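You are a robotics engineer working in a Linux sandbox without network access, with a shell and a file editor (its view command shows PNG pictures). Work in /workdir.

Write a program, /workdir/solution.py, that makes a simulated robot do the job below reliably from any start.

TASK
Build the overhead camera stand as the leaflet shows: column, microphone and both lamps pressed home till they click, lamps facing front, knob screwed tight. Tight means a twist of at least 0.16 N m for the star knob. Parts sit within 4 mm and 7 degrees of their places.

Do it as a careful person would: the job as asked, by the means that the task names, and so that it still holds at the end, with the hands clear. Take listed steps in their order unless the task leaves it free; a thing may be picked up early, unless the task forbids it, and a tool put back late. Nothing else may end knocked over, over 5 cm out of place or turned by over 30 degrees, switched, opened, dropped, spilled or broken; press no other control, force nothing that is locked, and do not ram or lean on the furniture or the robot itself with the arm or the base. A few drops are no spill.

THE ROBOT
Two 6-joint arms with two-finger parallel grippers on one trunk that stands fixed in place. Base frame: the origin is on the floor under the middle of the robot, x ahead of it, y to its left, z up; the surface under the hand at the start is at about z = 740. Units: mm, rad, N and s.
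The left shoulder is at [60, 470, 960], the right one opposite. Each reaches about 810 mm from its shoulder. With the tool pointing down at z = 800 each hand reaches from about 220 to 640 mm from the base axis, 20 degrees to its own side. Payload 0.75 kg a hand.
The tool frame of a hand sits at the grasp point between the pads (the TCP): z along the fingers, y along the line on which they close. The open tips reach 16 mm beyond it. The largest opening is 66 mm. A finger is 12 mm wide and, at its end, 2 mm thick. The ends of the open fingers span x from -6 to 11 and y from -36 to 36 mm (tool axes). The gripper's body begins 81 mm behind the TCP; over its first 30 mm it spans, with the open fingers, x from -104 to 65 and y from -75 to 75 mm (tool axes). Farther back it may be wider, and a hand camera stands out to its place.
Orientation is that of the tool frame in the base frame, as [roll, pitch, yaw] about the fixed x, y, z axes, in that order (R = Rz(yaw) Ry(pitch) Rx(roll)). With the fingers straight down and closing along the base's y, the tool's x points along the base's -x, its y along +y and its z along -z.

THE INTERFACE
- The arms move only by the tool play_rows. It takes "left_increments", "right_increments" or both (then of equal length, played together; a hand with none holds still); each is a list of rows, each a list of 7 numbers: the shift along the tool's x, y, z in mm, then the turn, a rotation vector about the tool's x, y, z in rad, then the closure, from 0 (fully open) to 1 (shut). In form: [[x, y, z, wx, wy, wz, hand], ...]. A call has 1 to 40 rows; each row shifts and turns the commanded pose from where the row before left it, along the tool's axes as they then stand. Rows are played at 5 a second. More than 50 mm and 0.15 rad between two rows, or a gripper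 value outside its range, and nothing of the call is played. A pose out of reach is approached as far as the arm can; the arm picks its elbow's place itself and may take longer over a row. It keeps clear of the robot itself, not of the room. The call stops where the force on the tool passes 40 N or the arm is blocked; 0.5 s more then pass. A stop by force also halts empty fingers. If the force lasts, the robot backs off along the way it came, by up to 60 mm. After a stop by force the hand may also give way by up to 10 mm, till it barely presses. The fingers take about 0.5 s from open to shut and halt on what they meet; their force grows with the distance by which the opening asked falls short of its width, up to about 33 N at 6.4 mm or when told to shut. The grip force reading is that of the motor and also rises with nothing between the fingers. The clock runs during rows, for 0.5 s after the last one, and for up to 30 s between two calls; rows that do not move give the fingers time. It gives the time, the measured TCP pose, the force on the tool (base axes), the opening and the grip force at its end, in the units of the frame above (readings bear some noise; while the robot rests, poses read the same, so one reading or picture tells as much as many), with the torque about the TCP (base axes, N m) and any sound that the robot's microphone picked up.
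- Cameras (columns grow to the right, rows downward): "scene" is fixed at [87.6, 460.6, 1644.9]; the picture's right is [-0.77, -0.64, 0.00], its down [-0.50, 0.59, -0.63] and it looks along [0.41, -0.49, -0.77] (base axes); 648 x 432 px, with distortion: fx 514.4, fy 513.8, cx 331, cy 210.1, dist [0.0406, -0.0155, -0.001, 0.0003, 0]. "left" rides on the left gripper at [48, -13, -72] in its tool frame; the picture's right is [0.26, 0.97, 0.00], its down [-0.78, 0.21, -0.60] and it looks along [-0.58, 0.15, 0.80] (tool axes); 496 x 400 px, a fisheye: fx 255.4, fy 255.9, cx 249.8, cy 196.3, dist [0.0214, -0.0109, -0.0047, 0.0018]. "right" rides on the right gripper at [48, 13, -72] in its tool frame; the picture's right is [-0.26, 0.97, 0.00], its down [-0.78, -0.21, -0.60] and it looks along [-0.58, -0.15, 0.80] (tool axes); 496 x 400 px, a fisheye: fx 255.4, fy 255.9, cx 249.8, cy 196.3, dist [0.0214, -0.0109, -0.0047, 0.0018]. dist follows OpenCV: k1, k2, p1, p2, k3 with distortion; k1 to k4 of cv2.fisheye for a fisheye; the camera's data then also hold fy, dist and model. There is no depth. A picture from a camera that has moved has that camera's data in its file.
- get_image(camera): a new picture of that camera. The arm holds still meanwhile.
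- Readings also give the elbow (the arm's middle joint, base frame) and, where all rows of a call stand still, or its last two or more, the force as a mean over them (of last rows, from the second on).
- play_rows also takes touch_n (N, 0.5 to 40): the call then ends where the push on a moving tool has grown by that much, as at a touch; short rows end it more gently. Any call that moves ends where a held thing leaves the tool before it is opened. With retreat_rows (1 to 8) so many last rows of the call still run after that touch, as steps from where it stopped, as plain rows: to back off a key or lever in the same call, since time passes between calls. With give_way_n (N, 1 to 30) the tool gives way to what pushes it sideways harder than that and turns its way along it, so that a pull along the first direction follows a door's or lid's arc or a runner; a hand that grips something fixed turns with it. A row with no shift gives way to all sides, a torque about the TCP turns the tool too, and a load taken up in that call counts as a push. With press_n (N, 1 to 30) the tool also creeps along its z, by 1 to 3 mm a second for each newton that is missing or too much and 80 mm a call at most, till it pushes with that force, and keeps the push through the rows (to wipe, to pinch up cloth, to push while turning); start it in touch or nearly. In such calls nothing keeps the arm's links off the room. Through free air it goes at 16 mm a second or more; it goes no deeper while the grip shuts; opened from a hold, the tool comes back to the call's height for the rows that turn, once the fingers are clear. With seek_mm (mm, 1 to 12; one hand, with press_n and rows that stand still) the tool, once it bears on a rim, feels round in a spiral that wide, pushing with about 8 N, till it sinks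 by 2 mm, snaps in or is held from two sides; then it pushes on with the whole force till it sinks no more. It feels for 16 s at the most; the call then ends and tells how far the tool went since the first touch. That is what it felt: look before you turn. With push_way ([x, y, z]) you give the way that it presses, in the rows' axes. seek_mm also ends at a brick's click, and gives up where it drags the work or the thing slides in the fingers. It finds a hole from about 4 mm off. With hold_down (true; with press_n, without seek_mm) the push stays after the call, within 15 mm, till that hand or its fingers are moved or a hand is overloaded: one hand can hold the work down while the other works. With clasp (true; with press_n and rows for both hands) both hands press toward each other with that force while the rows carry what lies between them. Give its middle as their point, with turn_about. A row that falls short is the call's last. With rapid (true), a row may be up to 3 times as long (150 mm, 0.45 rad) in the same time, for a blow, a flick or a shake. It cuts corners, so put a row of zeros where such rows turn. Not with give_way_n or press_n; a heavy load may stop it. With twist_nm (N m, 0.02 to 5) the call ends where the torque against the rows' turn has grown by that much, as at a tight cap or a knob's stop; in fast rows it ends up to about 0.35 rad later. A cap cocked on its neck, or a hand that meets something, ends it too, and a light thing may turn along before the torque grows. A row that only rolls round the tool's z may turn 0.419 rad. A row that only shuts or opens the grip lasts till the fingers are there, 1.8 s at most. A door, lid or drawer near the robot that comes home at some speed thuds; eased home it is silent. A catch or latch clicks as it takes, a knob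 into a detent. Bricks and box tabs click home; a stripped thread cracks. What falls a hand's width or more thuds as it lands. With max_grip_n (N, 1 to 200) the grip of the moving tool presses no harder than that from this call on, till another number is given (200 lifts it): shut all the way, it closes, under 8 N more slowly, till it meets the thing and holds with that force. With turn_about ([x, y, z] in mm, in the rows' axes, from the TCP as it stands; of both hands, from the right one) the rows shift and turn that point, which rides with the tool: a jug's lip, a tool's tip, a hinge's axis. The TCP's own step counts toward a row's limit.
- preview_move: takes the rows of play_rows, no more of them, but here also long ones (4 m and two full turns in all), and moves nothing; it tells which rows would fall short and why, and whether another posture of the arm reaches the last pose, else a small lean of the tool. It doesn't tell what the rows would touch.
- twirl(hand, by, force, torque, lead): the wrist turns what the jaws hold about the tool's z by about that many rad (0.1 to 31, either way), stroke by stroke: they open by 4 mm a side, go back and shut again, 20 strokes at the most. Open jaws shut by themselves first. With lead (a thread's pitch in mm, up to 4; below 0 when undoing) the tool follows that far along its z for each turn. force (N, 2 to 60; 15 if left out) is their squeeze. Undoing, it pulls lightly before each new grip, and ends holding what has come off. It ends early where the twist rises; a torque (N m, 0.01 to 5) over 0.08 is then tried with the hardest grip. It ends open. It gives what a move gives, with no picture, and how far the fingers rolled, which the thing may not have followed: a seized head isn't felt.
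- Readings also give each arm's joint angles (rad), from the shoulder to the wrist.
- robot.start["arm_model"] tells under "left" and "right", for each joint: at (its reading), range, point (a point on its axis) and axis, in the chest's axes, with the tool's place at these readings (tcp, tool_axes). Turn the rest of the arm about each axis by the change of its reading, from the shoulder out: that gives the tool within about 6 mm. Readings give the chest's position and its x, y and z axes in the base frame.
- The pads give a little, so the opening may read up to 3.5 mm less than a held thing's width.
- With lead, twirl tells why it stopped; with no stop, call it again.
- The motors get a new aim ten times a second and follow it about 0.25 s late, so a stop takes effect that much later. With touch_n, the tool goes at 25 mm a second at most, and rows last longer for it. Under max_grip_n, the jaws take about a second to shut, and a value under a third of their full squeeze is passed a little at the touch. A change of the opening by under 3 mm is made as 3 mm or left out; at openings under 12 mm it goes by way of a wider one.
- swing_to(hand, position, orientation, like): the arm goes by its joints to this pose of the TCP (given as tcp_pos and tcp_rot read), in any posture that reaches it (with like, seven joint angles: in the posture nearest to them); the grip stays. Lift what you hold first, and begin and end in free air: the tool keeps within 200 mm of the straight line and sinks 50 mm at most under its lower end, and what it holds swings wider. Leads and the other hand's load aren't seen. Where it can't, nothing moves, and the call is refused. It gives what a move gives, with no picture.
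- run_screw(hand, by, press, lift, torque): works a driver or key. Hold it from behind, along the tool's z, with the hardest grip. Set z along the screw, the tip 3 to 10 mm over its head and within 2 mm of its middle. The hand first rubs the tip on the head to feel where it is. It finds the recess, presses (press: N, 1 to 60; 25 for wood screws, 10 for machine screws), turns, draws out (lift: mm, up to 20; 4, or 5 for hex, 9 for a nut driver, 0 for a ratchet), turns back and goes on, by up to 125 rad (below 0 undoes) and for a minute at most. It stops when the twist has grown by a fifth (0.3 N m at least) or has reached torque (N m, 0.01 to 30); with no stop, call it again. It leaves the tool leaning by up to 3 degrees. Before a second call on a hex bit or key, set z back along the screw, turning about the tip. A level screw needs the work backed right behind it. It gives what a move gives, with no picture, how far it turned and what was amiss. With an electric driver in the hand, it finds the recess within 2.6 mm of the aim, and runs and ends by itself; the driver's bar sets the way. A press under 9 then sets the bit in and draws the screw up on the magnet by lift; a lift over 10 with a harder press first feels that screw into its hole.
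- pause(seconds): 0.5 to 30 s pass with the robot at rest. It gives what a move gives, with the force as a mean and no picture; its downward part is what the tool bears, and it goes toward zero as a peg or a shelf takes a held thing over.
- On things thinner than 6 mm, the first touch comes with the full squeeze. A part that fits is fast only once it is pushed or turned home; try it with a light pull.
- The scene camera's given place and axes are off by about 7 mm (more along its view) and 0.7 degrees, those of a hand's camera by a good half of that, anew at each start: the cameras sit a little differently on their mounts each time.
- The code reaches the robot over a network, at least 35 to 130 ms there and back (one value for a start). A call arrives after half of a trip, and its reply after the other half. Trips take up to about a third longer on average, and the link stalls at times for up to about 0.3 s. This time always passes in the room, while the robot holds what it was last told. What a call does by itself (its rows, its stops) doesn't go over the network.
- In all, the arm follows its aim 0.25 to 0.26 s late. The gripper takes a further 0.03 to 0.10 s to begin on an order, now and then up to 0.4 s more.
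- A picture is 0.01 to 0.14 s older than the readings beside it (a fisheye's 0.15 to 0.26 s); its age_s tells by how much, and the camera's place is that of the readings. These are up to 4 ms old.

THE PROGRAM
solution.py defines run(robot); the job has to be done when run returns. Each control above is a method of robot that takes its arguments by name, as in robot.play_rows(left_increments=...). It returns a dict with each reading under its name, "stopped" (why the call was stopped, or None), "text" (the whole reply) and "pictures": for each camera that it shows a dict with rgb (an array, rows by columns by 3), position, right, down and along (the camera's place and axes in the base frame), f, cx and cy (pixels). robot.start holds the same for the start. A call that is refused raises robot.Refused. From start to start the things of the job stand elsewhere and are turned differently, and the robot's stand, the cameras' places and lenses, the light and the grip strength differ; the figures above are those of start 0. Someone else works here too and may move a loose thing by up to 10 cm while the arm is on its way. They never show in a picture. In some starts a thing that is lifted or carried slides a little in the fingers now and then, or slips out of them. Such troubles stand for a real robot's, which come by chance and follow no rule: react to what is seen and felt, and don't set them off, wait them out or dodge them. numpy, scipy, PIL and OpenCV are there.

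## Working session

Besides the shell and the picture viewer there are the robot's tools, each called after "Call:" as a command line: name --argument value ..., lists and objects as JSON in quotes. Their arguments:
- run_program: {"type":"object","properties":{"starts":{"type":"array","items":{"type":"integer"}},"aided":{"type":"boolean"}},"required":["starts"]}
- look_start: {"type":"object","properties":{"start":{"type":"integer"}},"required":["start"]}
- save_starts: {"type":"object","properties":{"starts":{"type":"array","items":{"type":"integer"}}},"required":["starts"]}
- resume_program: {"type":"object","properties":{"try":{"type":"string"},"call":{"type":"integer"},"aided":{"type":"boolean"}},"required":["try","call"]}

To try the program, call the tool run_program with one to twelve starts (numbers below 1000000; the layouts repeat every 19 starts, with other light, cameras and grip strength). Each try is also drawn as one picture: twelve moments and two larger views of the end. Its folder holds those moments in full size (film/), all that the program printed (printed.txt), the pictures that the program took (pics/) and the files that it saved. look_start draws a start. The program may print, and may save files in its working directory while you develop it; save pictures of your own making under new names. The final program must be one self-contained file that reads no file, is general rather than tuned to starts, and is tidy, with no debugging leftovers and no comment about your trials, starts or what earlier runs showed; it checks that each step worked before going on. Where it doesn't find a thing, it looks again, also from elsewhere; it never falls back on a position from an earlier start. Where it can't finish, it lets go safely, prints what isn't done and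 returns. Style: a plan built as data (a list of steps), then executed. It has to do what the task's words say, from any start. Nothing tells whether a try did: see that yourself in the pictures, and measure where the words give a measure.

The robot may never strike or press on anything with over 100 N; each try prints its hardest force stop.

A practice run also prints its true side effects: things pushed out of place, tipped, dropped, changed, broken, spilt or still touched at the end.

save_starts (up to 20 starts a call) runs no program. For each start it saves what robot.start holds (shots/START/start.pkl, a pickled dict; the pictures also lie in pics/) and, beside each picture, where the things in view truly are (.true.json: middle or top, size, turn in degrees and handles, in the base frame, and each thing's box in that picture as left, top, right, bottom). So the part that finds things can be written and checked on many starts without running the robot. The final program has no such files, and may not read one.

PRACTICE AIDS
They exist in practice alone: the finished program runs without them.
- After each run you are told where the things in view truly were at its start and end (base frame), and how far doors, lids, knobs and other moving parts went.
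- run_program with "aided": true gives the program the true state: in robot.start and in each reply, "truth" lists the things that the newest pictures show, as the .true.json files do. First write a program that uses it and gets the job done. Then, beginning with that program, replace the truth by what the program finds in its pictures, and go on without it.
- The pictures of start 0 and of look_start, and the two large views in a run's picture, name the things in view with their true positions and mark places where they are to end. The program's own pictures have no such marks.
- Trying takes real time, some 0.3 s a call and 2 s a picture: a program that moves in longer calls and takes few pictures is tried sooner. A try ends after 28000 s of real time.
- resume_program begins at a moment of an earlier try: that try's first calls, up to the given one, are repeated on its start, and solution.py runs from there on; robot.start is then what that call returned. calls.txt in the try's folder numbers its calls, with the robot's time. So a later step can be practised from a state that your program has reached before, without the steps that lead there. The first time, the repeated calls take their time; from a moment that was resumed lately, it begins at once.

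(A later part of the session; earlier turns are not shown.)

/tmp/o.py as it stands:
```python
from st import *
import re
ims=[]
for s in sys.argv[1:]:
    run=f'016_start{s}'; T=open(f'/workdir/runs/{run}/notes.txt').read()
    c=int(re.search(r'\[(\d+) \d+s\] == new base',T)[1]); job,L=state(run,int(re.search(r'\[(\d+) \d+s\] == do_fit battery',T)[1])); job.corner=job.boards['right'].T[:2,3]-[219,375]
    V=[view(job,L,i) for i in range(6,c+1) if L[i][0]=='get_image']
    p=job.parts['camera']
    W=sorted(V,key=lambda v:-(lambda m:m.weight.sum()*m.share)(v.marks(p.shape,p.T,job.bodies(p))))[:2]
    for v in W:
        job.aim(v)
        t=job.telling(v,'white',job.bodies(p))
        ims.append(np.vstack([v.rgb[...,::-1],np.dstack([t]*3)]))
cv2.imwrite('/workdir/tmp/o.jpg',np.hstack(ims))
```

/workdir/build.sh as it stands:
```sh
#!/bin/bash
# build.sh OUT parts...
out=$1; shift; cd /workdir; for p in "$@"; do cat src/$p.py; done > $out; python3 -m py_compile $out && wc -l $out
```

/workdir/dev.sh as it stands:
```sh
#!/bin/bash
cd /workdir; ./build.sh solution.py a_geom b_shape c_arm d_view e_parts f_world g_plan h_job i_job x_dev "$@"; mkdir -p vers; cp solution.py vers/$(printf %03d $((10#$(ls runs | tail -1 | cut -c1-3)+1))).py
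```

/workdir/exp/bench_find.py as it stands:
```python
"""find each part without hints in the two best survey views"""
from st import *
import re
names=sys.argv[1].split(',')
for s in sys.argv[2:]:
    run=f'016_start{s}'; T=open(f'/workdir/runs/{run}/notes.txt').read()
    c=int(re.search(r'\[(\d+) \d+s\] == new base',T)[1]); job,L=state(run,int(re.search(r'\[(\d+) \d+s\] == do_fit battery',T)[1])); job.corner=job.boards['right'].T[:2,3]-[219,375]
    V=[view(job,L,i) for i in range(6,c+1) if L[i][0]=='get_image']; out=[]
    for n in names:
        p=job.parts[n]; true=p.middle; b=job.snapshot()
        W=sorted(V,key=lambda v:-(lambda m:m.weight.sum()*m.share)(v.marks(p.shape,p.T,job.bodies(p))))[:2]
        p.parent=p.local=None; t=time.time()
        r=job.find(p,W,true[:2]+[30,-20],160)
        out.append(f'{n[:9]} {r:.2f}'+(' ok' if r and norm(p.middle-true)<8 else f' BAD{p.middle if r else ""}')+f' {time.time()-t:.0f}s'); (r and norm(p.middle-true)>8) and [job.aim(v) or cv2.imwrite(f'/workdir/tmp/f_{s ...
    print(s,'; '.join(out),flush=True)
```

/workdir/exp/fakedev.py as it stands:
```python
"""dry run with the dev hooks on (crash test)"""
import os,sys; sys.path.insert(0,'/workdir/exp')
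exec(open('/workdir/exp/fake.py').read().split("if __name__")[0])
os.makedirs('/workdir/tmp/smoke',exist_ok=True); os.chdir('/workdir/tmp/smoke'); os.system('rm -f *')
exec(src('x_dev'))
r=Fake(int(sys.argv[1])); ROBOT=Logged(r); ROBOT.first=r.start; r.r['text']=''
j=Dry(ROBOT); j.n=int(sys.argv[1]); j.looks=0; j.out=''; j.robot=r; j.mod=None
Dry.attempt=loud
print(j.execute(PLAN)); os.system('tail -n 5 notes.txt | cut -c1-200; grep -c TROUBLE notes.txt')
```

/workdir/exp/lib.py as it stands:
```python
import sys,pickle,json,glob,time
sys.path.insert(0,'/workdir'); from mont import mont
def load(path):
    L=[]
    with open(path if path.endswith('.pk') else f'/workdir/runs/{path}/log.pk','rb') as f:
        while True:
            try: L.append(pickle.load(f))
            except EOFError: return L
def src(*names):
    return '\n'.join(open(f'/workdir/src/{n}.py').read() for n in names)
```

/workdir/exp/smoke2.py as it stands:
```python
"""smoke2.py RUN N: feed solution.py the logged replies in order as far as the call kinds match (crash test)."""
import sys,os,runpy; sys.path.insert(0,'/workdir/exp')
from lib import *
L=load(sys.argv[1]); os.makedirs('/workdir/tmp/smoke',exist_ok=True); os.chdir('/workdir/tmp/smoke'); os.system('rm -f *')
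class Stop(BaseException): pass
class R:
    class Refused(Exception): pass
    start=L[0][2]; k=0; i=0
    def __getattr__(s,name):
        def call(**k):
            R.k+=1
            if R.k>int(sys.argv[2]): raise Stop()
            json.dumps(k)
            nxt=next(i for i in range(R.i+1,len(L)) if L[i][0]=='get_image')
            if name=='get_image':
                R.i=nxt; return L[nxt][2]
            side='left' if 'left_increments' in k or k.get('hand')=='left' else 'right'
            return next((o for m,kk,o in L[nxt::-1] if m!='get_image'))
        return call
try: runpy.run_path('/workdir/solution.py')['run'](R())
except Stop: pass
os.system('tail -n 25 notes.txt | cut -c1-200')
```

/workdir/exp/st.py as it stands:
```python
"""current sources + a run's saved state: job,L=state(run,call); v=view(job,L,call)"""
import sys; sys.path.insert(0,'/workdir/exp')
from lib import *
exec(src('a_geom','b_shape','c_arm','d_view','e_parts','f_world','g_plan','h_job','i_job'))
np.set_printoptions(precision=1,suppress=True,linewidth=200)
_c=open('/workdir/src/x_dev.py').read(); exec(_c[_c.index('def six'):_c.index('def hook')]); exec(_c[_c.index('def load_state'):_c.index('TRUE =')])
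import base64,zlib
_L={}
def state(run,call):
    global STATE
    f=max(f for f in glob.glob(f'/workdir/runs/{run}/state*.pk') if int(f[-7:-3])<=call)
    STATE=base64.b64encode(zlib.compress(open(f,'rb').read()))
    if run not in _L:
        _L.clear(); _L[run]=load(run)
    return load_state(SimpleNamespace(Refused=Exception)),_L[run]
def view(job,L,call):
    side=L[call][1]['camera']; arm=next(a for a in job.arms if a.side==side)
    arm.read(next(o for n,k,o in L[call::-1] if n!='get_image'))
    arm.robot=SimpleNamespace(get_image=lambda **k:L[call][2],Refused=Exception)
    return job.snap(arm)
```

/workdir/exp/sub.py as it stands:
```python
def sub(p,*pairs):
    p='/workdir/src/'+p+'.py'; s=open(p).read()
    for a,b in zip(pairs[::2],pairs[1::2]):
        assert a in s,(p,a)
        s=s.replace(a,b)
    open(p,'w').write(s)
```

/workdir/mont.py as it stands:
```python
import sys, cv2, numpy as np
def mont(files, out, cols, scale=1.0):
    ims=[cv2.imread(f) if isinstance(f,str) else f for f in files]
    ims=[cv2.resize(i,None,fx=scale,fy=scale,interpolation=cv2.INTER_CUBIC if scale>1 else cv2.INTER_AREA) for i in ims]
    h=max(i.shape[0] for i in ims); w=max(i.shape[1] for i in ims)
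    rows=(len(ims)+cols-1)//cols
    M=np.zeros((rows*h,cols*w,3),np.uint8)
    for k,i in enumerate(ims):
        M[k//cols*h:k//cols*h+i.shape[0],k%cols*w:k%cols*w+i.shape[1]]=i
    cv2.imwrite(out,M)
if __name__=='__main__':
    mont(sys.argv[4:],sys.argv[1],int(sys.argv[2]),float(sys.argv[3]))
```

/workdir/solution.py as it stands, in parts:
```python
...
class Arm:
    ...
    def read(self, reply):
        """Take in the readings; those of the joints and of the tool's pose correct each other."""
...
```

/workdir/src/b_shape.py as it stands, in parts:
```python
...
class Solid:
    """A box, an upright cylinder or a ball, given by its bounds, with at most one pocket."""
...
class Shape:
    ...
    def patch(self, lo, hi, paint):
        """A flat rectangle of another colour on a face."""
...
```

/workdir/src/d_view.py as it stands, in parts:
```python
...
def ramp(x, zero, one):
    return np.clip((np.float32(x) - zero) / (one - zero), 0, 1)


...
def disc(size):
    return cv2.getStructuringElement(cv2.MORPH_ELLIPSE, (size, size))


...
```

View /workdir/tmp/o.jpg

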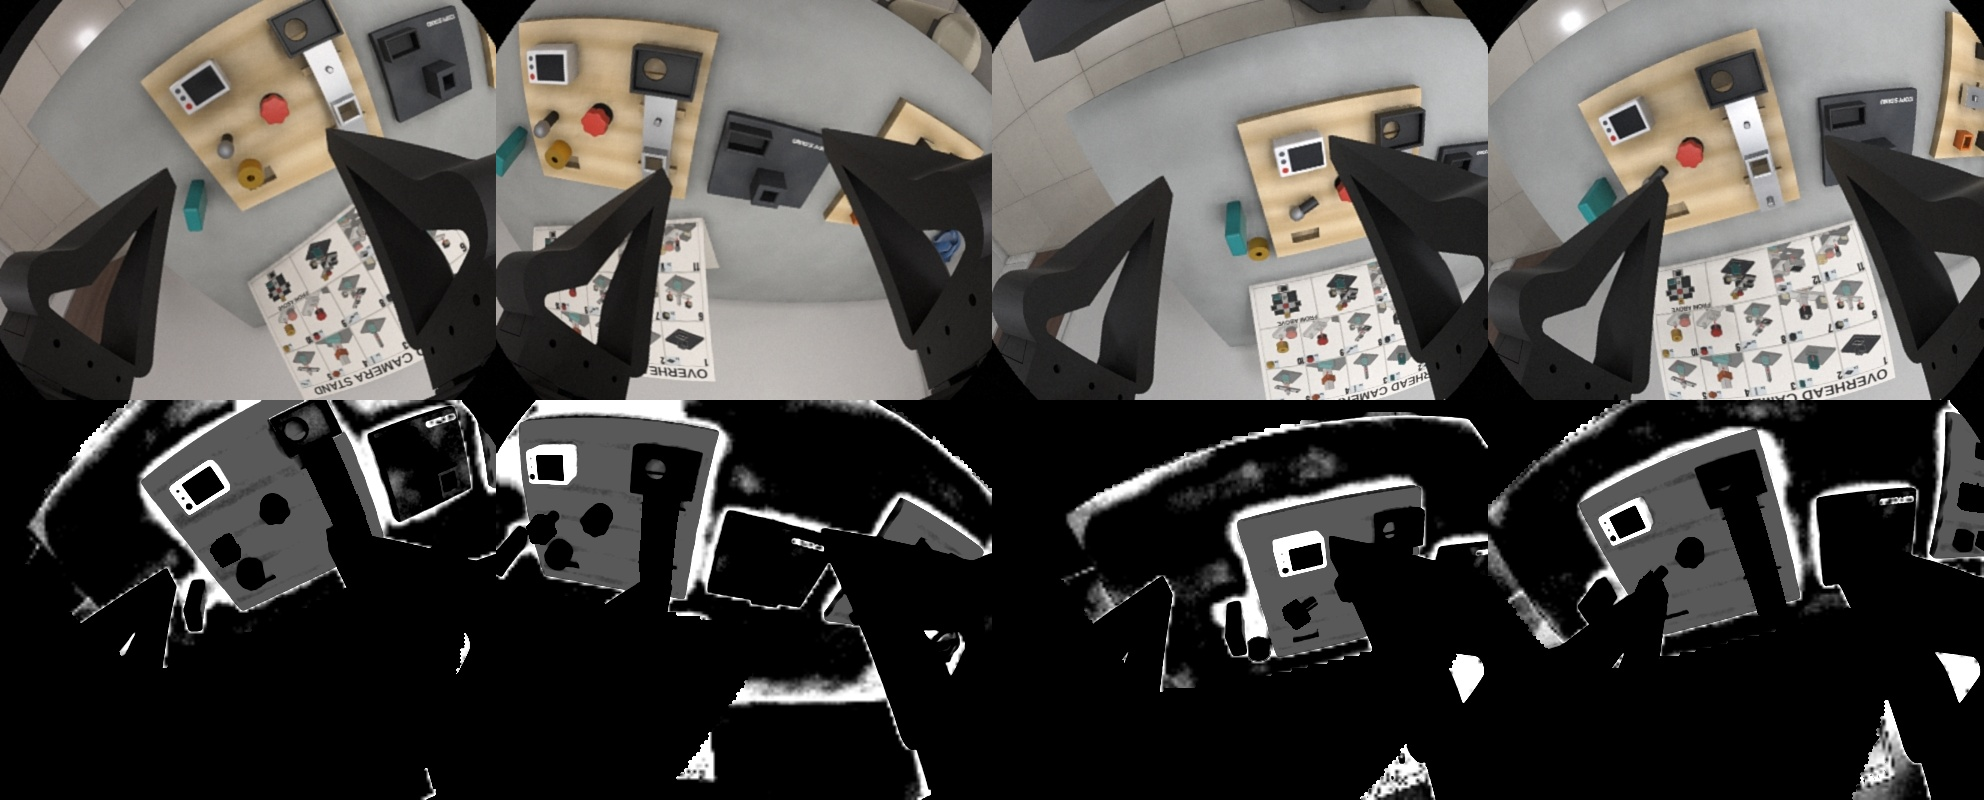

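```bash
cd /workdir/exp; cat > /tmp/e.py <<'E'
from sub import sub
sub('d_view',
"""    return np.maximum(ramp(np.abs(tones - table).max(2), 8, 24), boards)
""","""    change = tones - table
    return np.max([ramp(np.abs(change[..., :2]).max(2), 10, 24), ramp(change[..., 2], 8, 24),
                   ramp(-change[..., 2], 30, 70), boards], axis=0)
""",
'''"""How much each pixel stands out from the table's top round it; on a board, all do."""''',
'''"""How much each pixel stands out from the table's top round it, by more than a shadow; on a board, all do."""''')
sub('b_shape',"def patch(self, lo, hi, paint):","def patch(self, lo, hi, paint, depth=0.1):",
"Solid('box', lo - 0.1 * (hi == lo), hi + 0.1 * (hi == lo), paint)","Solid('box', lo - depth * (hi == lo), hi + 0.1 * (hi == lo), paint)")
sub('e_parts',"s.patch((-26.2, -15.9, 28), (14.2, 15.9, 28), None)","s.patch((-26.2, -15.9, 28), (14.2, 15.9, 28), 'dark', 8)")
E
PYTHONPATH=$PYTHONPATH:. python3 /tmp/e.py; PYTHONPATH=$PYTHONPATH:. python3 /tmp/o.py 3 6; (OMP_NUM_THREADS=1 python3 bench_find.py "camera,lamp bar,boom,column,microphone" 3 6 29 & OMP_NUM_THREADS=1 python3 bench_find.py "camera,lamp bar,boom,column,microphone" 12 30 34; wait)
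```

```text
12 camera 0.70 ok 1s; lamp bar 0.73 ok 1s; boom 0.66 ok 16s; column 0.51 BAD[592.8 498.5 747.7] 5s; microphon 0.63 ok 2s
3 camera 0.77 ok 1s; lamp bar 0.66 ok 9s; boom 0.62 ok 14s; column 0.44 BAD[517.  419.2 749.3] 4s; microphon 0.56 ok 1s
30 camera 0.81 ok 1s; lamp bar 0.74 ok 1s; boom 0.71 ok 2s; column 0.69 BAD[316.9 326.6 820.7] 2s; microphon 0.59 ok 3s
6 camera 0.71 ok 1s; lamp bar 0.72 ok 0s; boom 0.67 ok 12s; column 0.45 BAD[525.2 337.7 749. ] 1s; microphon 0.73 ok 1s
34 camera 0.76 ok 1s; lamp bar 0.68 ok 6s; boom 0.67 ok 8s; column 0.52 ok 3s; microphon 0.65 ok 2s
29 camera 0.70 ok 0s; lamp bar 0.71 ok 0s; boom 0.61 ok 7s; column 0.60 ok 3s; microphon 0.70 ok 2s
```

View /workdir/tmp/o.jpg

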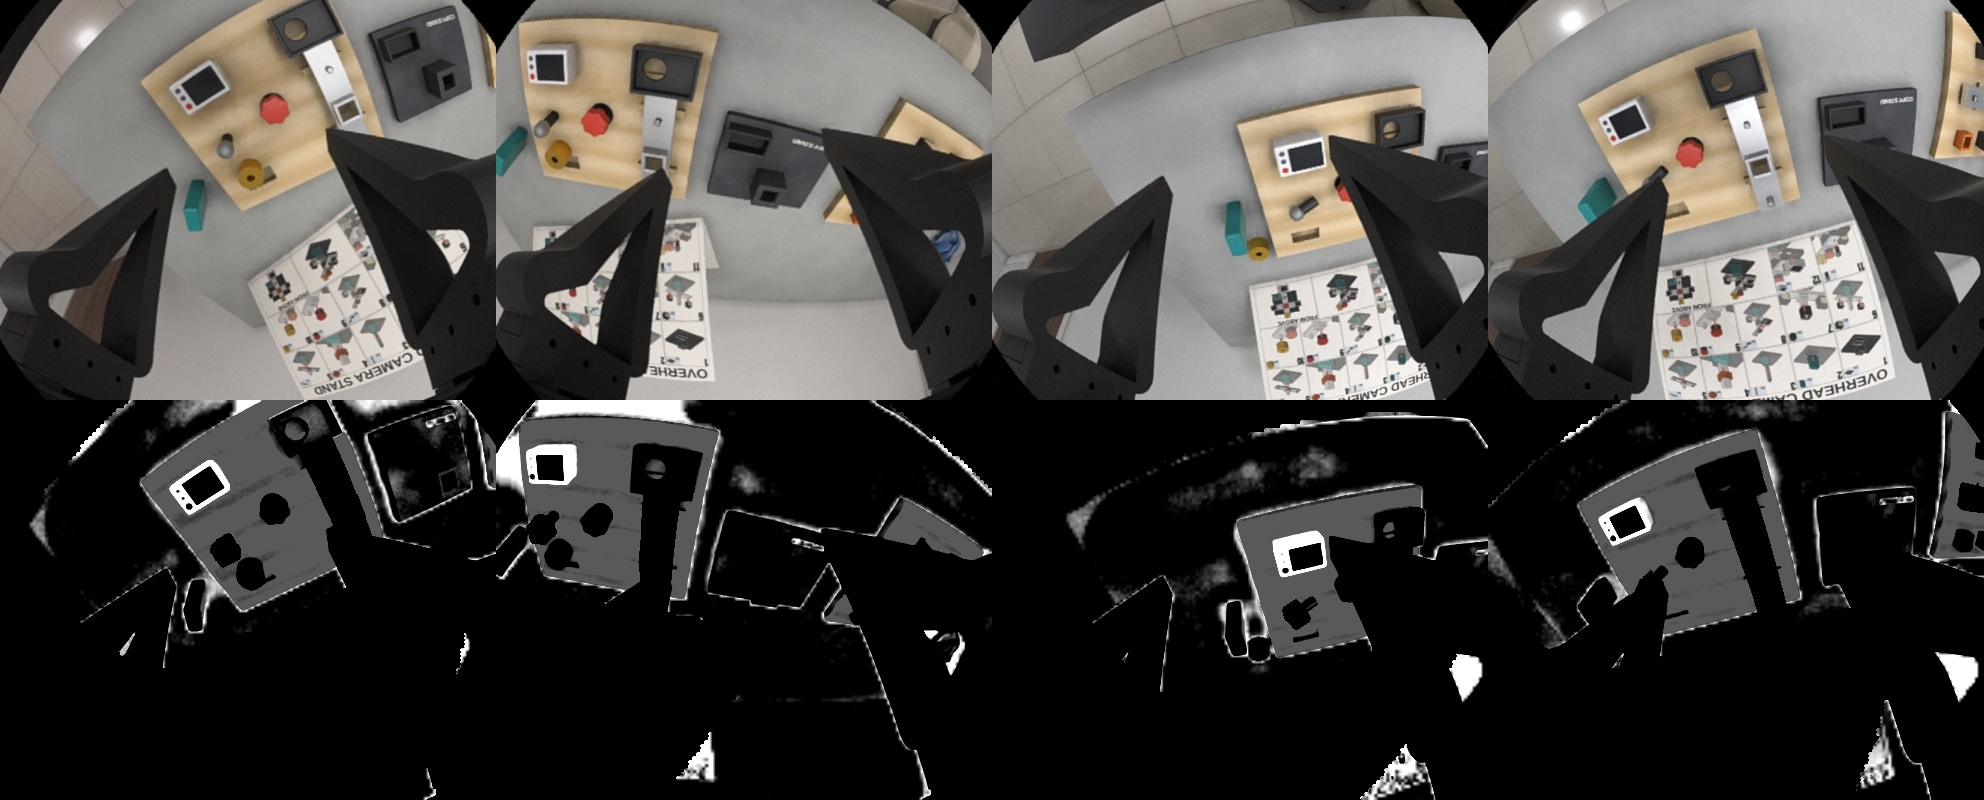

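```bash
cd /workdir/exp; cat > /tmp/e.py <<'E'
from sub import sub
sub('d_view',"cv2.MORPH_CLOSE, disc(21)), disc(3))","cv2.MORPH_CLOSE, disc(21), borderValue=0), disc(3))")
E
PYTHONPATH=$PYTHONPATH:. python3 /tmp/e.py; cd ..; python3 mont.py tmp/m.jpg 4 1.0 tmp/f_12_col0.jpg tmp/f_12_col1.jpg tmp/f_3_col0.jpg tmp/f_3_col1.jpg tmp/f_6_col0.jpg tmp/f_6_col1.jpg tmp/f_30_col0.jpg tmp/f_30_col1.jpg
```

```text
(no output)
```

View /workdir/tmp/m.jpg

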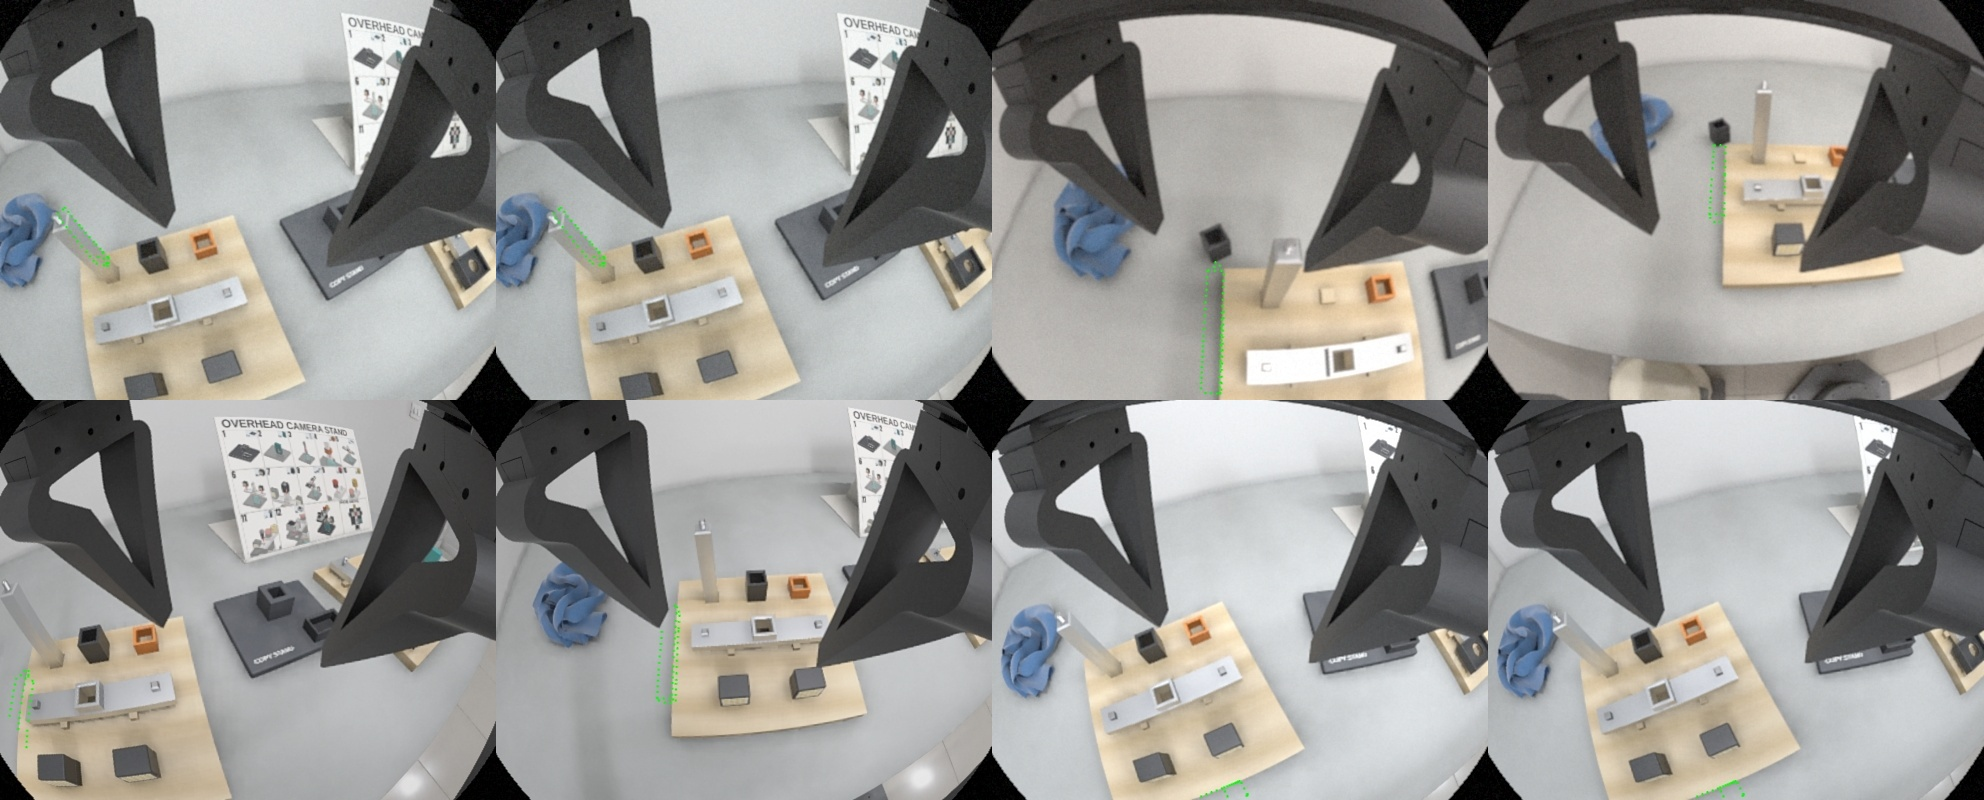

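```bash
cd /workdir/exp; (OMP_NUM_THREADS=1 timeout 550 python3 fake.py 0 10 2>&1 | tail -12) & (OMP_NUM_THREADS=1 timeout 550 python3 fakedev.py 5 2>&1 | tail -8; OMP_NUM_THREADS=1 timeout 200 python3 smoke2.py 016_start29 26 2>&1 | tail -12); wait
```

```text
[317 0s]    < play_rows 
[318 0s]    < play_rows 
[319 0s]    < play_rows 
[320 0s]    < play_rows 
[321 0s]    < play_rows 
0
[]
[22 43s]   choose battery 0.0 
[22 43s]   choose knob 0.72 [ 493.1 -267.8  757.5] t0.5 y-90.0
[22 43s]   choose counterweight 0.0 
[22 43s]   choose short spacer 0.56 [642.6 211.2 758.4] t0.3 y-91.8
[22 43s]   choose long spacer 0.58 [645.6 281.6 758.3] t0.4 y-91.1
[22 43s]   choose microphone 0.0 
[22 43s]   choose battery 0.79 [ 616.1 -435.3  738.7] t0.8 y-10.9
[22 43s]   choose counterweight 0.59 [ 327.3 -375.3  751.3] t85.7 y-90.8
[22 43s]   choose microphone 0.7 [ 489.5 -324.9  764.1] t83.7 y73.7
[22 43s] offsets [-1.7  1.3 -4.3 19.8 36.8 -1.2] [-20.4  -6.3   6.3  60.4  15.2  26. ] [-2.  -2.5  1.4] [-1.9 -0.  -0.9] leaflet [650.1  59.5]
[22 43s] == new base cpu 7
[25 59s] look r stand 0.83; base 0.83*0.98 s3
0 33s r2730 c326 l108  [531. -23.] ba:L4(40,40) ba:R3(24,24) ba:R3(8,8)->[347.6 -36.8] c0.0 y-87 ba:R0(0,0) co:L1(16,16) shsp:L3(16,16)f30 laba:L2(16,16)w36f18 lela:L0(0,0) rila:L7(-24,-24)<4> losp:L1(16,16) bo:R1(0,0)w36 kn:R0(0,0) co:R1(8,8) mi:R0(0,0)w22 ca:R1(0,0)
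10 37s r2840 c329 l108  [548. -14.] ba:R5(40,40) ba:L2(32,32) ba:L1(8,8)->[375.6  57.6] c0.7 y-91 ba:R0(16,16) co:L1(16,16) shsp:L4(32,32)f6 laba:L1(0,0)w31f12 lela:L0(0,0) rila:L1(16,16) losp:L1(16,16) bo:R2(32,32)w31 kn:R1(24,24) co:R5(-32,58) mi:R6(-24,61)w22<1> ca:R2(8,8)
```

```bash
cd /workdir; cat src/c_arm.py; cat src/g_plan.py
```

```text
# ---------------------------------------------------------------- arms
UPPER_ARM, FOREARM, WRIST_TO_TCP = np.array([59.55, 0, 300]), 300.0, 199.8
ELBOW_SET = np.arctan2(UPPER_ARM[0], UPPER_ARM[2])
JOINT_LOW = np.array([-2.9, -1.7, ELBOW_SET + 0.42, -2.9, 0.22, -2.95])
JOINT_HIGH = np.array([2.9, 1.14, 2.75, 2.9, 2.08, 2.95])
JOINT_STIFFNESS = np.array([150.0, 220.0, 220.0, 80.0, 150.0, 80.0])
WIDEST = 66.0


class Trouble(Exception):
    """Something has not gone as it was meant to."""


def facing(heading, lean=0.0):
    """Tool axes with the fingers down, leant by some degrees toward a heading."""
    return turn(EZ, heading) @ turn(EY, -lean) @ np.diag([-1.0, 1.0, -1.0])


class Arm:
    """One arm. Its joints are read with constant errors, which the pictures bring to light."""

    def __init__(self, robot, side):
        self.robot, self.side = robot, side
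        model = robot.start['arm_model'][side]
        self.shoulder = np.array(robot.start['chest position']) + model['point'][1]
        self.outward = np.sign(self.shoulder[1])
        self.offset, self.heard = np.zeros(6), ''
        self.read(robot.start)
        self.bracket = inv(self.chain(self.q)[0]) @ View(robot.start['pictures'][side]).T
        self.mount = self.bracket.copy()
        self.trim = np.zeros(6)
        self.lose_aim()
        self.opening, self.load, self.cast = WIDEST, None, None

    def chain(self, q):
        """The tool's pose, its Jacobian, and the places of elbow and wrist."""
        waist = rot(EZ * q[0])
        fore = waist @ rot(EY * (q[1] + q[2]))
        rolled = fore @ rot(EZ * q[3])
        R = rolled @ rot(EY * q[4]) @ rot(EZ * q[5])
        elbow = self.shoulder + waist @ rot(EY * q[1]) @ UPPER_ARM
        wrist = elbow + FOREARM * fore[:, 2]
        p = wrist + WRIST_TO_TCP * R[:, 2]
        axes = np.array([EZ, waist[:, 1], waist[:, 1], fore[:, 2], rolled[:, 1], R[:, 2]])
        levers = p - np.array([self.shoulder, self.shoulder, elbow, wrist, wrist, wrist])
        return pose(p, R), np.vstack([np.cross(axes, levers).T, axes.T]), elbow, wrist

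    def solve(self, T):
        """Joint angles for one tool pose or for many."""
        R = T[..., :3, :3]
        x, y, z = np.moveaxis(T[..., :3, 3] - WRIST_TO_TCP * R[..., 2] - self.shoulder, -1, 0)
        upper, far = norm(UPPER_ARM), np.sqrt(x * x + y * y + z * z)
        bend = np.arccos(np.clip((far ** 2 - upper ** 2 - FOREARM ** 2) / (2 * upper * FOREARM), -1, 1))
        rise = np.arctan2(np.hypot(x, y), z) - np.arctan2(FOREARM * np.sin(bend), upper + FOREARM * np.cos(bend))
        waist, pitch = np.arctan2(y, x), rise + bend
        c, s, cp, sp = np.cos(waist), np.sin(waist), np.cos(pitch), np.sin(pitch)
        back = np.stack([c * cp, s * cp, -sp, -s, c, 0 * c, c * sp, s * sp, cp], -1)
        M = back.reshape(R.shape) @ R
        return np.stack([waist, rise - ELBOW_SET, bend + ELBOW_SET, np.arctan2(M[..., 1, 2], M[..., 0, 2]),
                         np.arccos(np.clip(M[..., 2, 2], -1, 1)), np.arctan2(M[..., 2, 1], -M[..., 2, 0])], -1)

    def room(self, q):
        """How far the joints are from their limits, in rad."""
        return np.minimum(q - self.offset - JOINT_LOW, JOINT_HIGH - q + self.offset).min(-1)

    @property
    def joints(self):
        return self.q + self.offset

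    @property
    def T(self):
        return self.chain(self.joints)[0]

    def read(self, reply):
        """Take in the readings; those of the joints and of the tool's pose correct each other."""
        R = Rotation.from_euler('xyz', reply[self.side + '_tcp_rot']).as_matrix()
        self.angles = [float(angle) for angle in reply[self.side + '_joint angles']]
        q = np.delete(self.angles, 2) * np.where([1, 0, 0, 1, 0, 1], -self.outward, 1)
        T, J = self.chain(q)[:2]
        weighted = J.T / spread(0.15, 0.15, 0.035, 0.035) ** 2
        miss = gap(pose(reply[self.side + '_tcp_pos'], R), T)
        self.q = q + np.linalg.solve(weighted @ J + np.eye(6) / 0.0005 ** 2, weighted @ miss)
        self.width = reply[self.side + '_grip_width']
        self.stopped = reply['stopped'] or ('out of reach' if 'out of reach' in reply['text'] else '')

    def call(self, control, **arguments):
        try:
            reply = getattr(self.robot, control)(**arguments)
        except self.robot.Refused as refusal:
            raise Trouble(f'{control} was refused: {refusal}') from None
        self.heard += f" {reply.get('heard', '')}"
        return reply

    @property
    def empty(self):
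        return self.width < 5 or 'left the tool' in self.stopped

    def lead(self, q, sense):
        """How far the motors' aim has to lie beyond joints that move one way (1) or the other (-1)."""
        out = UPPER_ARM[0] * np.cos(q[1]) + UPPER_ARM[2] * np.sin(q[1]) + FOREARM * np.sin(q[1] + q[2])
        sag = np.array([0, 9 - 0.0715 * out, -7, 0, 0, 0])
        friction = np.array([2.5, 2.5 + 0.035 * out, 6, 1.5, 2.6, 2])
        return self.trim + (sag + sense * friction) / 1000

    def play(self, rows, aim, rest=2, **options):
        """Play rows that bring the motors' aim to some joint angles. Tells whether they ran to their end."""
        closure = float(np.clip(1 - self.opening / WIDEST, 0, 1))
        rows = [[*map(float, row), closure] for row in [*rows, *np.zeros((rest, 6))]]
        for i in range(0, len(rows), 40):
            self.read(self.call('play_rows', **{self.side + '_increments': rows[i:i + 40]}, **options))
            if self.stopped or self.load and self.empty:
                self.lose_aim()
                if self.load and self.empty:
                    raise Trouble(f'the {self.load.name} slipped out')
                return False
        self.aim = aim
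        return True

    def command(self, aims, **options):
        """Take the motors' aim through these joint angles, a row or more for each."""
        rows, T = [], self.chain(self.aim)[0]
        for aim in aims:
            d = gap(self.chain(aim)[0], T)
            n = int(max(norm(d[:3]) / 48, norm(d[3:]) / 0.14)) + 1
            for _ in range(n):
                rows.append((d.reshape(2, 3) @ T[:3, :3]).ravel() / n)
                T = nudged(T, d / n)
        return self.play(rows, self.solve(T), **options)

    def roll(self, angle, step, **options):
        """Turn the last joint to an angle."""
        change = np.eye(6)[5] * (angle - self.aim[5])
        n = int(abs(change[5]) / step) + 1
        return self.play([change / n] * n, self.aim + change, rest=1, **options)

    def lose_aim(self):
        """After a stop the motors aim at about where the arm is."""
        self.aim, self.sense, self.synced = self.q.copy(), np.zeros(6), False

    def follow(self, path, free=True, push=0.0, **options):
        """Go through these joint angles, aiming beyond them by what friction holds back and a push takes."""
        here, aims = self.q, []
        for q in np.asarray(path) - self.offset:
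            self.sense = np.clip(self.sense + (q - here) / 0.0006, -1, 1)
            aims.append(q + self.lead(q, self.sense) + push)
            here = q
        done = self.command(aims, **options)
        if done and free and self.synced:
            self.trim = np.clip(self.trim + (np.abs(self.sense) == 1) * (here - self.q) * 0.35, -0.03, 0.03)
        return done

    def straight(self, A, B, step):
        """Joint angles along the straight way from A to B, in steps that ease off at the end."""
        d = gap(B, A)
        n = int(1.3 * max(norm(d[:3]) / step, norm(d[3:]) / 0.1)) + 1
        shares = np.sin(np.arange(1, n + 1) * np.pi / 2 / n)
        return self.solve(np.array([nudged(A, s * d) for s in shares]))

    def glide(self, *poses, step=10.0, **options):
        path = np.vstack([self.straight(A, B, step) for A, B in zip([self.T, *poses], poses)])
        if self.room(path).min() < min(-0.12, self.room(self.joints) - 0.02):
            raise Trouble('the way is out of reach')
        return self.follow(path, **options)

    def settle(self, T, within, point=(0, 0, 0), **options):
        """Glide to a pose, and again where a point of the tool has not come near enough."""
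        for _ in range(3):
            if not self.glide(T, **options):
                raise Trouble(f'the {self.side} arm was stopped')
            miss = carry(T, point) - carry(self.T, point)
            if norm(miss * [1, 1, 0.7]) < within and apart(T, self.T)[1] < 1.2:
                break

    def shift(self, T):
        """Go straight toward a pose, as far as the joints allow."""
        low, high = JOINT_LOW + self.offset - 0.12, JOINT_HIGH + self.offset + 0.07
        return self.follow(np.clip(self.straight(self.T, T, 8), low, high), free=False)

    def give(self, force):
        """How far the joints' aim has to lead for the tool to push with some force."""
        return self.chain(self.joints)[1][:3].T @ force / 1000 / JOINT_STIFFNESS

    def stir(self, point, radius, force):
        """Bear down on something while a point of the tool goes round in circles. The shoulder stays out of it."""
        T, J = self.chain(self.joints)[:2]
        weights = np.diag([1, 1, 1, 40, 40, 100.0])
        move = np.linalg.pinv(weights @ lever(carry(T, point) - T[:3, 3]) @ J * [1, 0, 1, 1, 1, 1]) @ weights
        count = 6 + int(2 * radius)
        angles = np.arange(2 * count + 1) * 2 * np.pi / count
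        radii = radius * np.interp(angles / np.pi, [0, 0.7, 2, 3.7, 4], [0, 0.6, 0.8, 1, 0])
        circles = radii * [np.cos(angles), np.sin(angles), *np.zeros((3, len(angles))), 0.012 * np.sin(2.5 * angles)]
        push = self.give(-force * EZ)
        self.sense[1] = np.sign(push[1])
        return self.follow(self.joints + (move @ circles).T, free=False, push=push)

    def bear(self, force):
        """Bear down on whatever the hand touches; with no force, stop pushing on it."""
        push = self.give(-force * EZ)
        self.sense = np.sign(push) * [0, 1, 1, 0, 0, 0]
        self.command([self.q + self.lead(self.q, self.sense) + push], rest=1)

    def grip(self, opening, **options):
        if opening != self.opening:
            self.opening = opening
            self.play([], self.aim, rest=3, **options)

    def resync(self):
        """In free air, give the motors an aim that is known."""
        if not self.synced:
            self.sense = np.zeros(6)
            aim = np.clip(self.q + self.lead(self.q, 0), JOINT_LOW - 0.1, JOINT_HIGH + 0.07)
            T = self.chain(aim)[0]
            with suppress(Trouble):
                self.read(self.call('swing_to', hand=self.side, position=T[:3, 3].tolist(), like=self.angles,
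                                    orientation=Rotation.from_matrix(T[:3, :3]).as_euler('xyz').tolist()))
                self.aim, self.synced = aim, True

    def picture(self):
        view = View(self.call('get_image', camera=self.side)['pictures'][self.side])
        view.arm, view.q, view.opening, view.T = self, self.q, self.width, self.T @ self.mount
        return view

# ---------------------------------------------------------------- planning
STAND_OFF, LIFT, BERTH, WRIST_REACH = 45.0, 32.0, 28.0, 588.0
LEAFLET_SLOPE, TRUNK_FRONT, TRUNK_TOP = 0.4, 170.0, 850.0


def backed(T, distance):
    """Tool poses drawn back along the fingers."""
    return T @ pose((0, 0, -distance))


def raised(T, height):
    return pose((0, 0, height)) @ T


def strain(arm, *poses):
    """How awkward the worst of some tool poses is for an arm; inf where one is out of reach."""
    costs = []
    for T in poses:
        q = arm.solve(T)
        room, lean = arm.room(q), np.arccos(np.clip(-T[..., 2, 2], -1, 1))
        cost = 1.6 * lean ** 2 + 1.5 * ramp(room, 0.3, 0) ** 2 + 0.1 * q[..., 5] ** 2 + 0.1 * q[..., 3] ** 2
        costs.append(np.where(room < 0, np.inf, cost + 0.8 * np.maximum(T[..., 2, 0], 0)))
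    return np.max(costs, axis=0)


def paced(arm, path, step):
    """Joint angles spread along a path, so that the tool starts and ends gently."""
    places = np.array([arm.chain(q)[0][:3, 3] for q in path])
    lengths = np.maximum(np.abs(np.diff(path, axis=0)).max(1) / 0.1,
                         np.linalg.norm(np.diff(places, axis=0), axis=1) / step)
    way = np.r_[0, np.cumsum(lengths + 1e-6)]
    count = int(1.15 * way[-1] + 2 * min(way[-1], 1)) + 1
    shares = (1 - np.cos(np.arange(1, count + 1) * np.pi / count)) / 2
    return np.stack([np.interp(shares * way[-1], way, joint) for joint in path.T], 1)


def crowding(room):
    """The cost of having only so much room."""
    return np.inf if room < 1.5 else float(2.5 * ramp(room, 10, 1.5) ** 2)


def holds(kind, T):
    """The ways of gripping a part that lies at T, each with the tool's pose in the part's axes."""
    up, found = T[2, :3], []
    for rank, (axes, width, centre) in enumerate(GRIPS[kind]):
        if axes != 'r':
            across = [sign * {'x': EX, 'y': EY}[axis] for axis in axes for sign in (-1, 1)]
        elif abs(up[2]) > 0.97:
            across = [twin[:3, 0] for twin in twins(kind)]
        else:
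            across = [turn(EZ, roll) @ unit(np.cross(EZ, up)) * sign for roll in (0, -15, 15, -30, 30) for sign in (-1, 1)]
        for y in [y for y in across if abs(y @ up) < 0.72]:
            for lean in np.arange(-64, 65, 8):
                z = turn(y, lean) @ unit((up @ y) * y - up)
                R = np.c_[np.cross(y, z), y, z]
                found.append(SimpleNamespace(tool=pose(centre - R @ PAD, R), width=width, centre=np.array(centre),
                                             round=axes == 'r', cost=0.35 * rank + abs(y @ up)))
    return found


class Planner(Belief):
    """Finds grips and ways that keep the hand clear of what is known to be on the bench."""

    def clearance(self, points, bodies):
        """How far some points keep from the table, the trunk, the leaflet and these bodies, up to 40 mm."""
        x, y, z = points.T
        ahead = np.maximum(self.leaflet[0] + LEAFLET_SLOPE * (z - TABLE) - x, y - self.leaflet[1])
        least = min(40.0, z.min() - TABLE, ahead.min(), np.maximum(x - TRUNK_FRONT, z - TRUNK_TOP).min())
        for shape, T in bodies:
            local = carry(inv(T), points)
            near = ((local > shape.bounds[0] - least) & (local < shape.bounds[1] + least)).all(1)
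            if near.any():
                least = min(least, shape.distance(local[near]).min())
        return least

    def room(self, arm, opening, poses, bodies):
        """The hand's clearance in these poses; its body is given a wider berth than its fingers."""
        points = hand_points(round(opening), arm.outward)
        parts = ((points[points[:, 2] > -45], 0.0), (points[points[:, 2] <= -45], 3.0))
        return min(self.clearance(np.vstack([carry(T, part) for T in poses]), bodies) - berth for part, berth in parts)

    def way(self, arm, goal):
        """Joint angles that take the hand, and what it holds, up, across and down to a pose."""
        start, bodies = arm.T, self.bodies(arm.load)
        points = hand_points(round(arm.width), arm.outward)[::2]
        if arm.load:
            points = np.vstack([points, carry(arm.load.local, arm.load.shape.skin)])

        def climb(T, level):
            poses = np.array([raised(T, h) for h in np.linspace(0, max(level - T[2, 3], 0), 6)])
            wrist = poses[:, :3, 3] - WRIST_TO_TCP * T[:3, 2] - arm.shoulder
            reach = max(WRIST_REACH, norm(wrist[0]))
            over = np.linalg.norm(wrist[:, :2], axis=1) - np.sqrt(np.maximum(reach ** 2 - wrist[:, 2] ** 2, 0))
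            poses[:, :2, 3] -= np.maximum(over, 0)[:, None] * unit(wrist[:, :2])
            return np.clip(arm.solve(poses), JOINT_LOW + arm.offset - 0.1, JOINT_HIGH + arm.offset + 0.05)

        def least(path):
            return min(self.clearance(carry(arm.chain(q)[0], points), bodies) for q in path)

        best, low = (-np.inf,), min(start[2, 3], goal[2, 3])
        for level in np.arange(low, max(low + 1, 1130), 25):
            up, down = climb(start, level), climb(goal, level)[::-1]
            across = np.linspace(up[-1], down[0], int(np.abs(down[0] - up[-1]).max() / 0.03) + 3)
            over, ends = least(across), least([*up[1:], *down[:-1]])
            merit = min(over / BERTH, 1) + min(ends / 6, 1)
            if merit > best[0] + 0.02:
                best = merit, min(over, ends), (up, across, down)
            if over >= BERTH and ends > min(5, least([up[0], down[-1]]) - 1):
                break
        if best[1] < -4:
            raise Trouble('there is no clear way')
        return np.vstack([paced(arm, leg, step) for leg, step in zip(best[2], (20, 26 if arm.load else 34, 20))])

    def viewpoint(self, point, distance, arms, unlike=()):
        """An arm and a pose from which its camera sees a point well, and otherwise than from some poses."""
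        turns = np.array([facing(heading, lean) for heading in range(-150, 151, 15) for lean in range(-20, 51, 10)])
        options = []
        for arm, extra in product(arms, (0, 50, 100)):
            sight = arm.mount[:3, 3] + (distance + extra) * unit(np.array([16, 0, 32]) - arm.mount[:3, 3])
            poses = np.array([pose(point - R @ sight, R) for R in turns])
            cost = strain(arm, poses) + extra / 70 + 0.15 * np.abs(arm.solve(poses) - arm.joints).sum(1)
            for T in unlike:
                cost += 3 * ramp(unit(poses[:, :3, 3] - point) @ unit(T[:3, 3] - point), 0.8, 1.0)
            options += [(c, arm, T) for c, T in zip(cost, poses) if np.isfinite(c)]
        for _, arm, T in sorted(options, key=lambda option: option[0]):
            if self.room(arm, WIDEST, [T], self.bodies()) > 25:
                return arm, T
        return None, None

    def best_pose(self, poses, opening, arms, bodies, rise=0.0):
        """The arm and the pose among some that is easiest to take up, coming from behind or above."""
        options = [(c + 0.03 * np.abs(arm.solve(T) - arm.joints).sum(), arm, T) for arm in arms
                   for c, T in zip(strain(arm, poses, raised(poses, rise)), poses) if np.isfinite(c)]
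        best = (np.inf, None, None)
        for cost, arm, T in sorted(options, key=lambda option: option[0])[:150]:
            if cost < best[0]:
                cost += crowding(self.room(arm, opening, [T, raised(T, rise)], bodies))
                best = min(best, (cost, arm, T), key=lambda option: option[0])
        return best[1:]

    def plan_move(self, part, start, seats, rise, falls=(0,), lift=LIFT):
        """The best arm, grip and seat for taking a part from a pose to one of some seats, or None."""
        others, options = self.bodies(part), []
        flip = pose(2 * part.shape.bounds.mean(0) * EZ, turn(EX, 180))
        for lying in [start, start @ flip][:1 + (part.kind in REVERSIBLE)]:
            ways = holds(part.kind, lying)
            tools = np.array([way.tool for way in ways]).reshape(-1, 4, 4)
            picks, places = lying @ tools, np.array(seats)[:, None] @ tools
            for arm in self.arms:
                q = arm.solve(picks)
                cost = strain(arm, picks, raised(picks, lift), backed(picks, STAND_OFF)) + [way.cost for way in ways]
                cost = cost + 0.03 * np.abs(q - arm.joints).sum(1) + 0.05 * np.abs(arm.solve(places) - q).sum(2)
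                cost += 1.3 * strain(arm, places, raised(places, rise), backed(places, 30))
                options += [(cost[i, j], arm, lying, ways[j], seats[i]) for i, j in np.argwhere(np.isfinite(cost))]
        best, at_pick, tried = None, {}, 0
        for cost, arm, lying, way, seat in sorted(options, key=lambda option: option[0]):
            if tried > 300 or best and cost > best.cost:
                break
            if (arm, id(way)) not in at_pick:
                at_pick[arm, id(way)] = self.rate_pick(arm, part, lying, way, others)
            extra, opening = at_pick[arm, id(way)]
            if cost + extra < (best.cost if best else np.inf):
                tried, T = tried + 1, seat @ way.tool
                cost += extra + self.rate_release(arm, T, way.width, falls, others)[0]
                cost += 1.5 * self.blind(arm, raised(T, rise), raised(seat, rise - 14)[:3, 3], others)
                if cost < (best.cost if best else np.inf):
                    best = SimpleNamespace(cost=cost, arm=arm, lying=lying, hold=way, seat=seat, opening=opening)
        return best

    def blind(self, arm, T, point, bodies):
        """Whether something stands between a hand's camera and a point."""
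        eye = carry(T, arm.mount[:3, 3])
        return any(shape.hit(carry(inv(U), eye), [point - eye] @ U[:3, :3]).min() < 0.8 for shape, U in bodies)

    def rate_release(self, arm, T, width, falls, others):
        """What it costs to let a part go at a tool pose, or from one of some heights above it, and that height."""
        best = np.inf, 0.0
        for fall in falls:
            room = self.room(arm, width + 9, [backed(raised(T, fall), d) for d in (0, 15, 30)], others)
            best = min(best, (crowding(room) + fall / 25, fall))
            if room > 9:
                break
        return best

    def rate_pick(self, arm, part, lying, way, others):
        """What it costs to take a part in some way, and how far to open the fingers for it."""
        shut = carry(way.tool, hand_points(round(way.width + 2), arm.outward))
        if part.shape.distance(shut).min() < 0.2:
            return np.inf, None
        T = lying @ way.tool
        poses = [backed(T, d) for d in (0, 15, 30, STAND_OFF)]
        return min((crowding(self.room(arm, opening, poses, others)) + extra, opening)
                   for opening, extra in ((min(way.width + 16, WIDEST), 0.0), (way.width + 9, 0.4)))

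    def spots(self, part):
        """Free places on the table where a part can be put down: some between the arms, some near the part."""
        left, right = [t.T[:2, 3] for t in self.things if t.kind == 'board']
        front, bodies, spots = min(left[0], right[0]), self.bodies(part), []
        grid = product(np.arange(max(front - 170, 260), front + 200, 20), np.arange(right[1] - 190, left[1] + 190, 20))
        ring = np.array([[0, 0, 0], *[twin[:3, 0] for twin in twins('knob')]]) * (part.shape.size / 2 + 12)
        free = [np.array([x, y, TABLE]) for x, y in grid if self.clearance(ring + (x, y, TABLE + 16), bodies) > 15.9]
        for ends in [[arm.shoulder for arm in self.arms]] * 3 + [[part.middle]] * 3:
            spots += sorted(free, key=lambda spot: max(norm(spot - end) for end in ends))[:1]
            free = [spot for spot in free if norm(spot - spots[-1]) > 70]
        return spots

    def rests(self, part):
        return [flat(*spot, yaw) @ stance for spot in self.spots(part)
                for number, stance in enumerate(stances(part.kind))
                for yaw in (range(0, 360, 45) if number or HABITS[part.kind][0] else [0])]

    def plan_detour(self, part, seats, rise, falls):
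        """A first move that puts a part down so that a second can take it to its seat, or None."""
        best = None
        for rest in self.rests(part):
            first = self.plan_move(part, part.T, [rest @ twin for twin in twins(part.kind)], 30)
            if first and (not best or first.cost < best.cost):
                second = self.plan_move(part, first.seat, seats, rise, falls)
                first.cost += second.cost + 0.5 * (tilt_of(rest) > 10) if second else np.inf
                if first.cost < (best.cost if best else np.inf):
                    best = first
        return best

    def plan_rest(self, arm):
        """Where an arm can put down what it holds: upright if it may be, or else back where it was."""
        part = arm.load
        rests = [rest @ twin for rest in self.rests(part) for twin in twins(part.kind)]
        hanging = pose(R=facing(0)) @ part.local
        hanging = raised(hanging, TABLE - carry(hanging, part.shape.skin)[:, 2].min())
        rests = np.array(rests + [shifted(hanging, (*spot[:2], 0)) for spot in self.spots(part)]).reshape(-1, 4, 4)
        poses = rests @ inv(part.local)
        costs = strain(arm, poses, raised(poses, 30)) + 1 - rests[:, 2, 2] + 5 * (np.abs(rests[:, 2, :3]).max(1) < 0.99)
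        for i in np.argsort(costs):
            if costs[i] == np.inf:
                break
            if self.rate_release(arm, poses[i], arm.width, (0, 5), self.bodies(part))[0] < np.inf:
                return rests[i]
        return part.origin
```

```bash
cd /workdir; ./dev.sh; python3 -c "import ast;ast.parse(open('solution.py').read())"
```

```text
2442 solution.py
```

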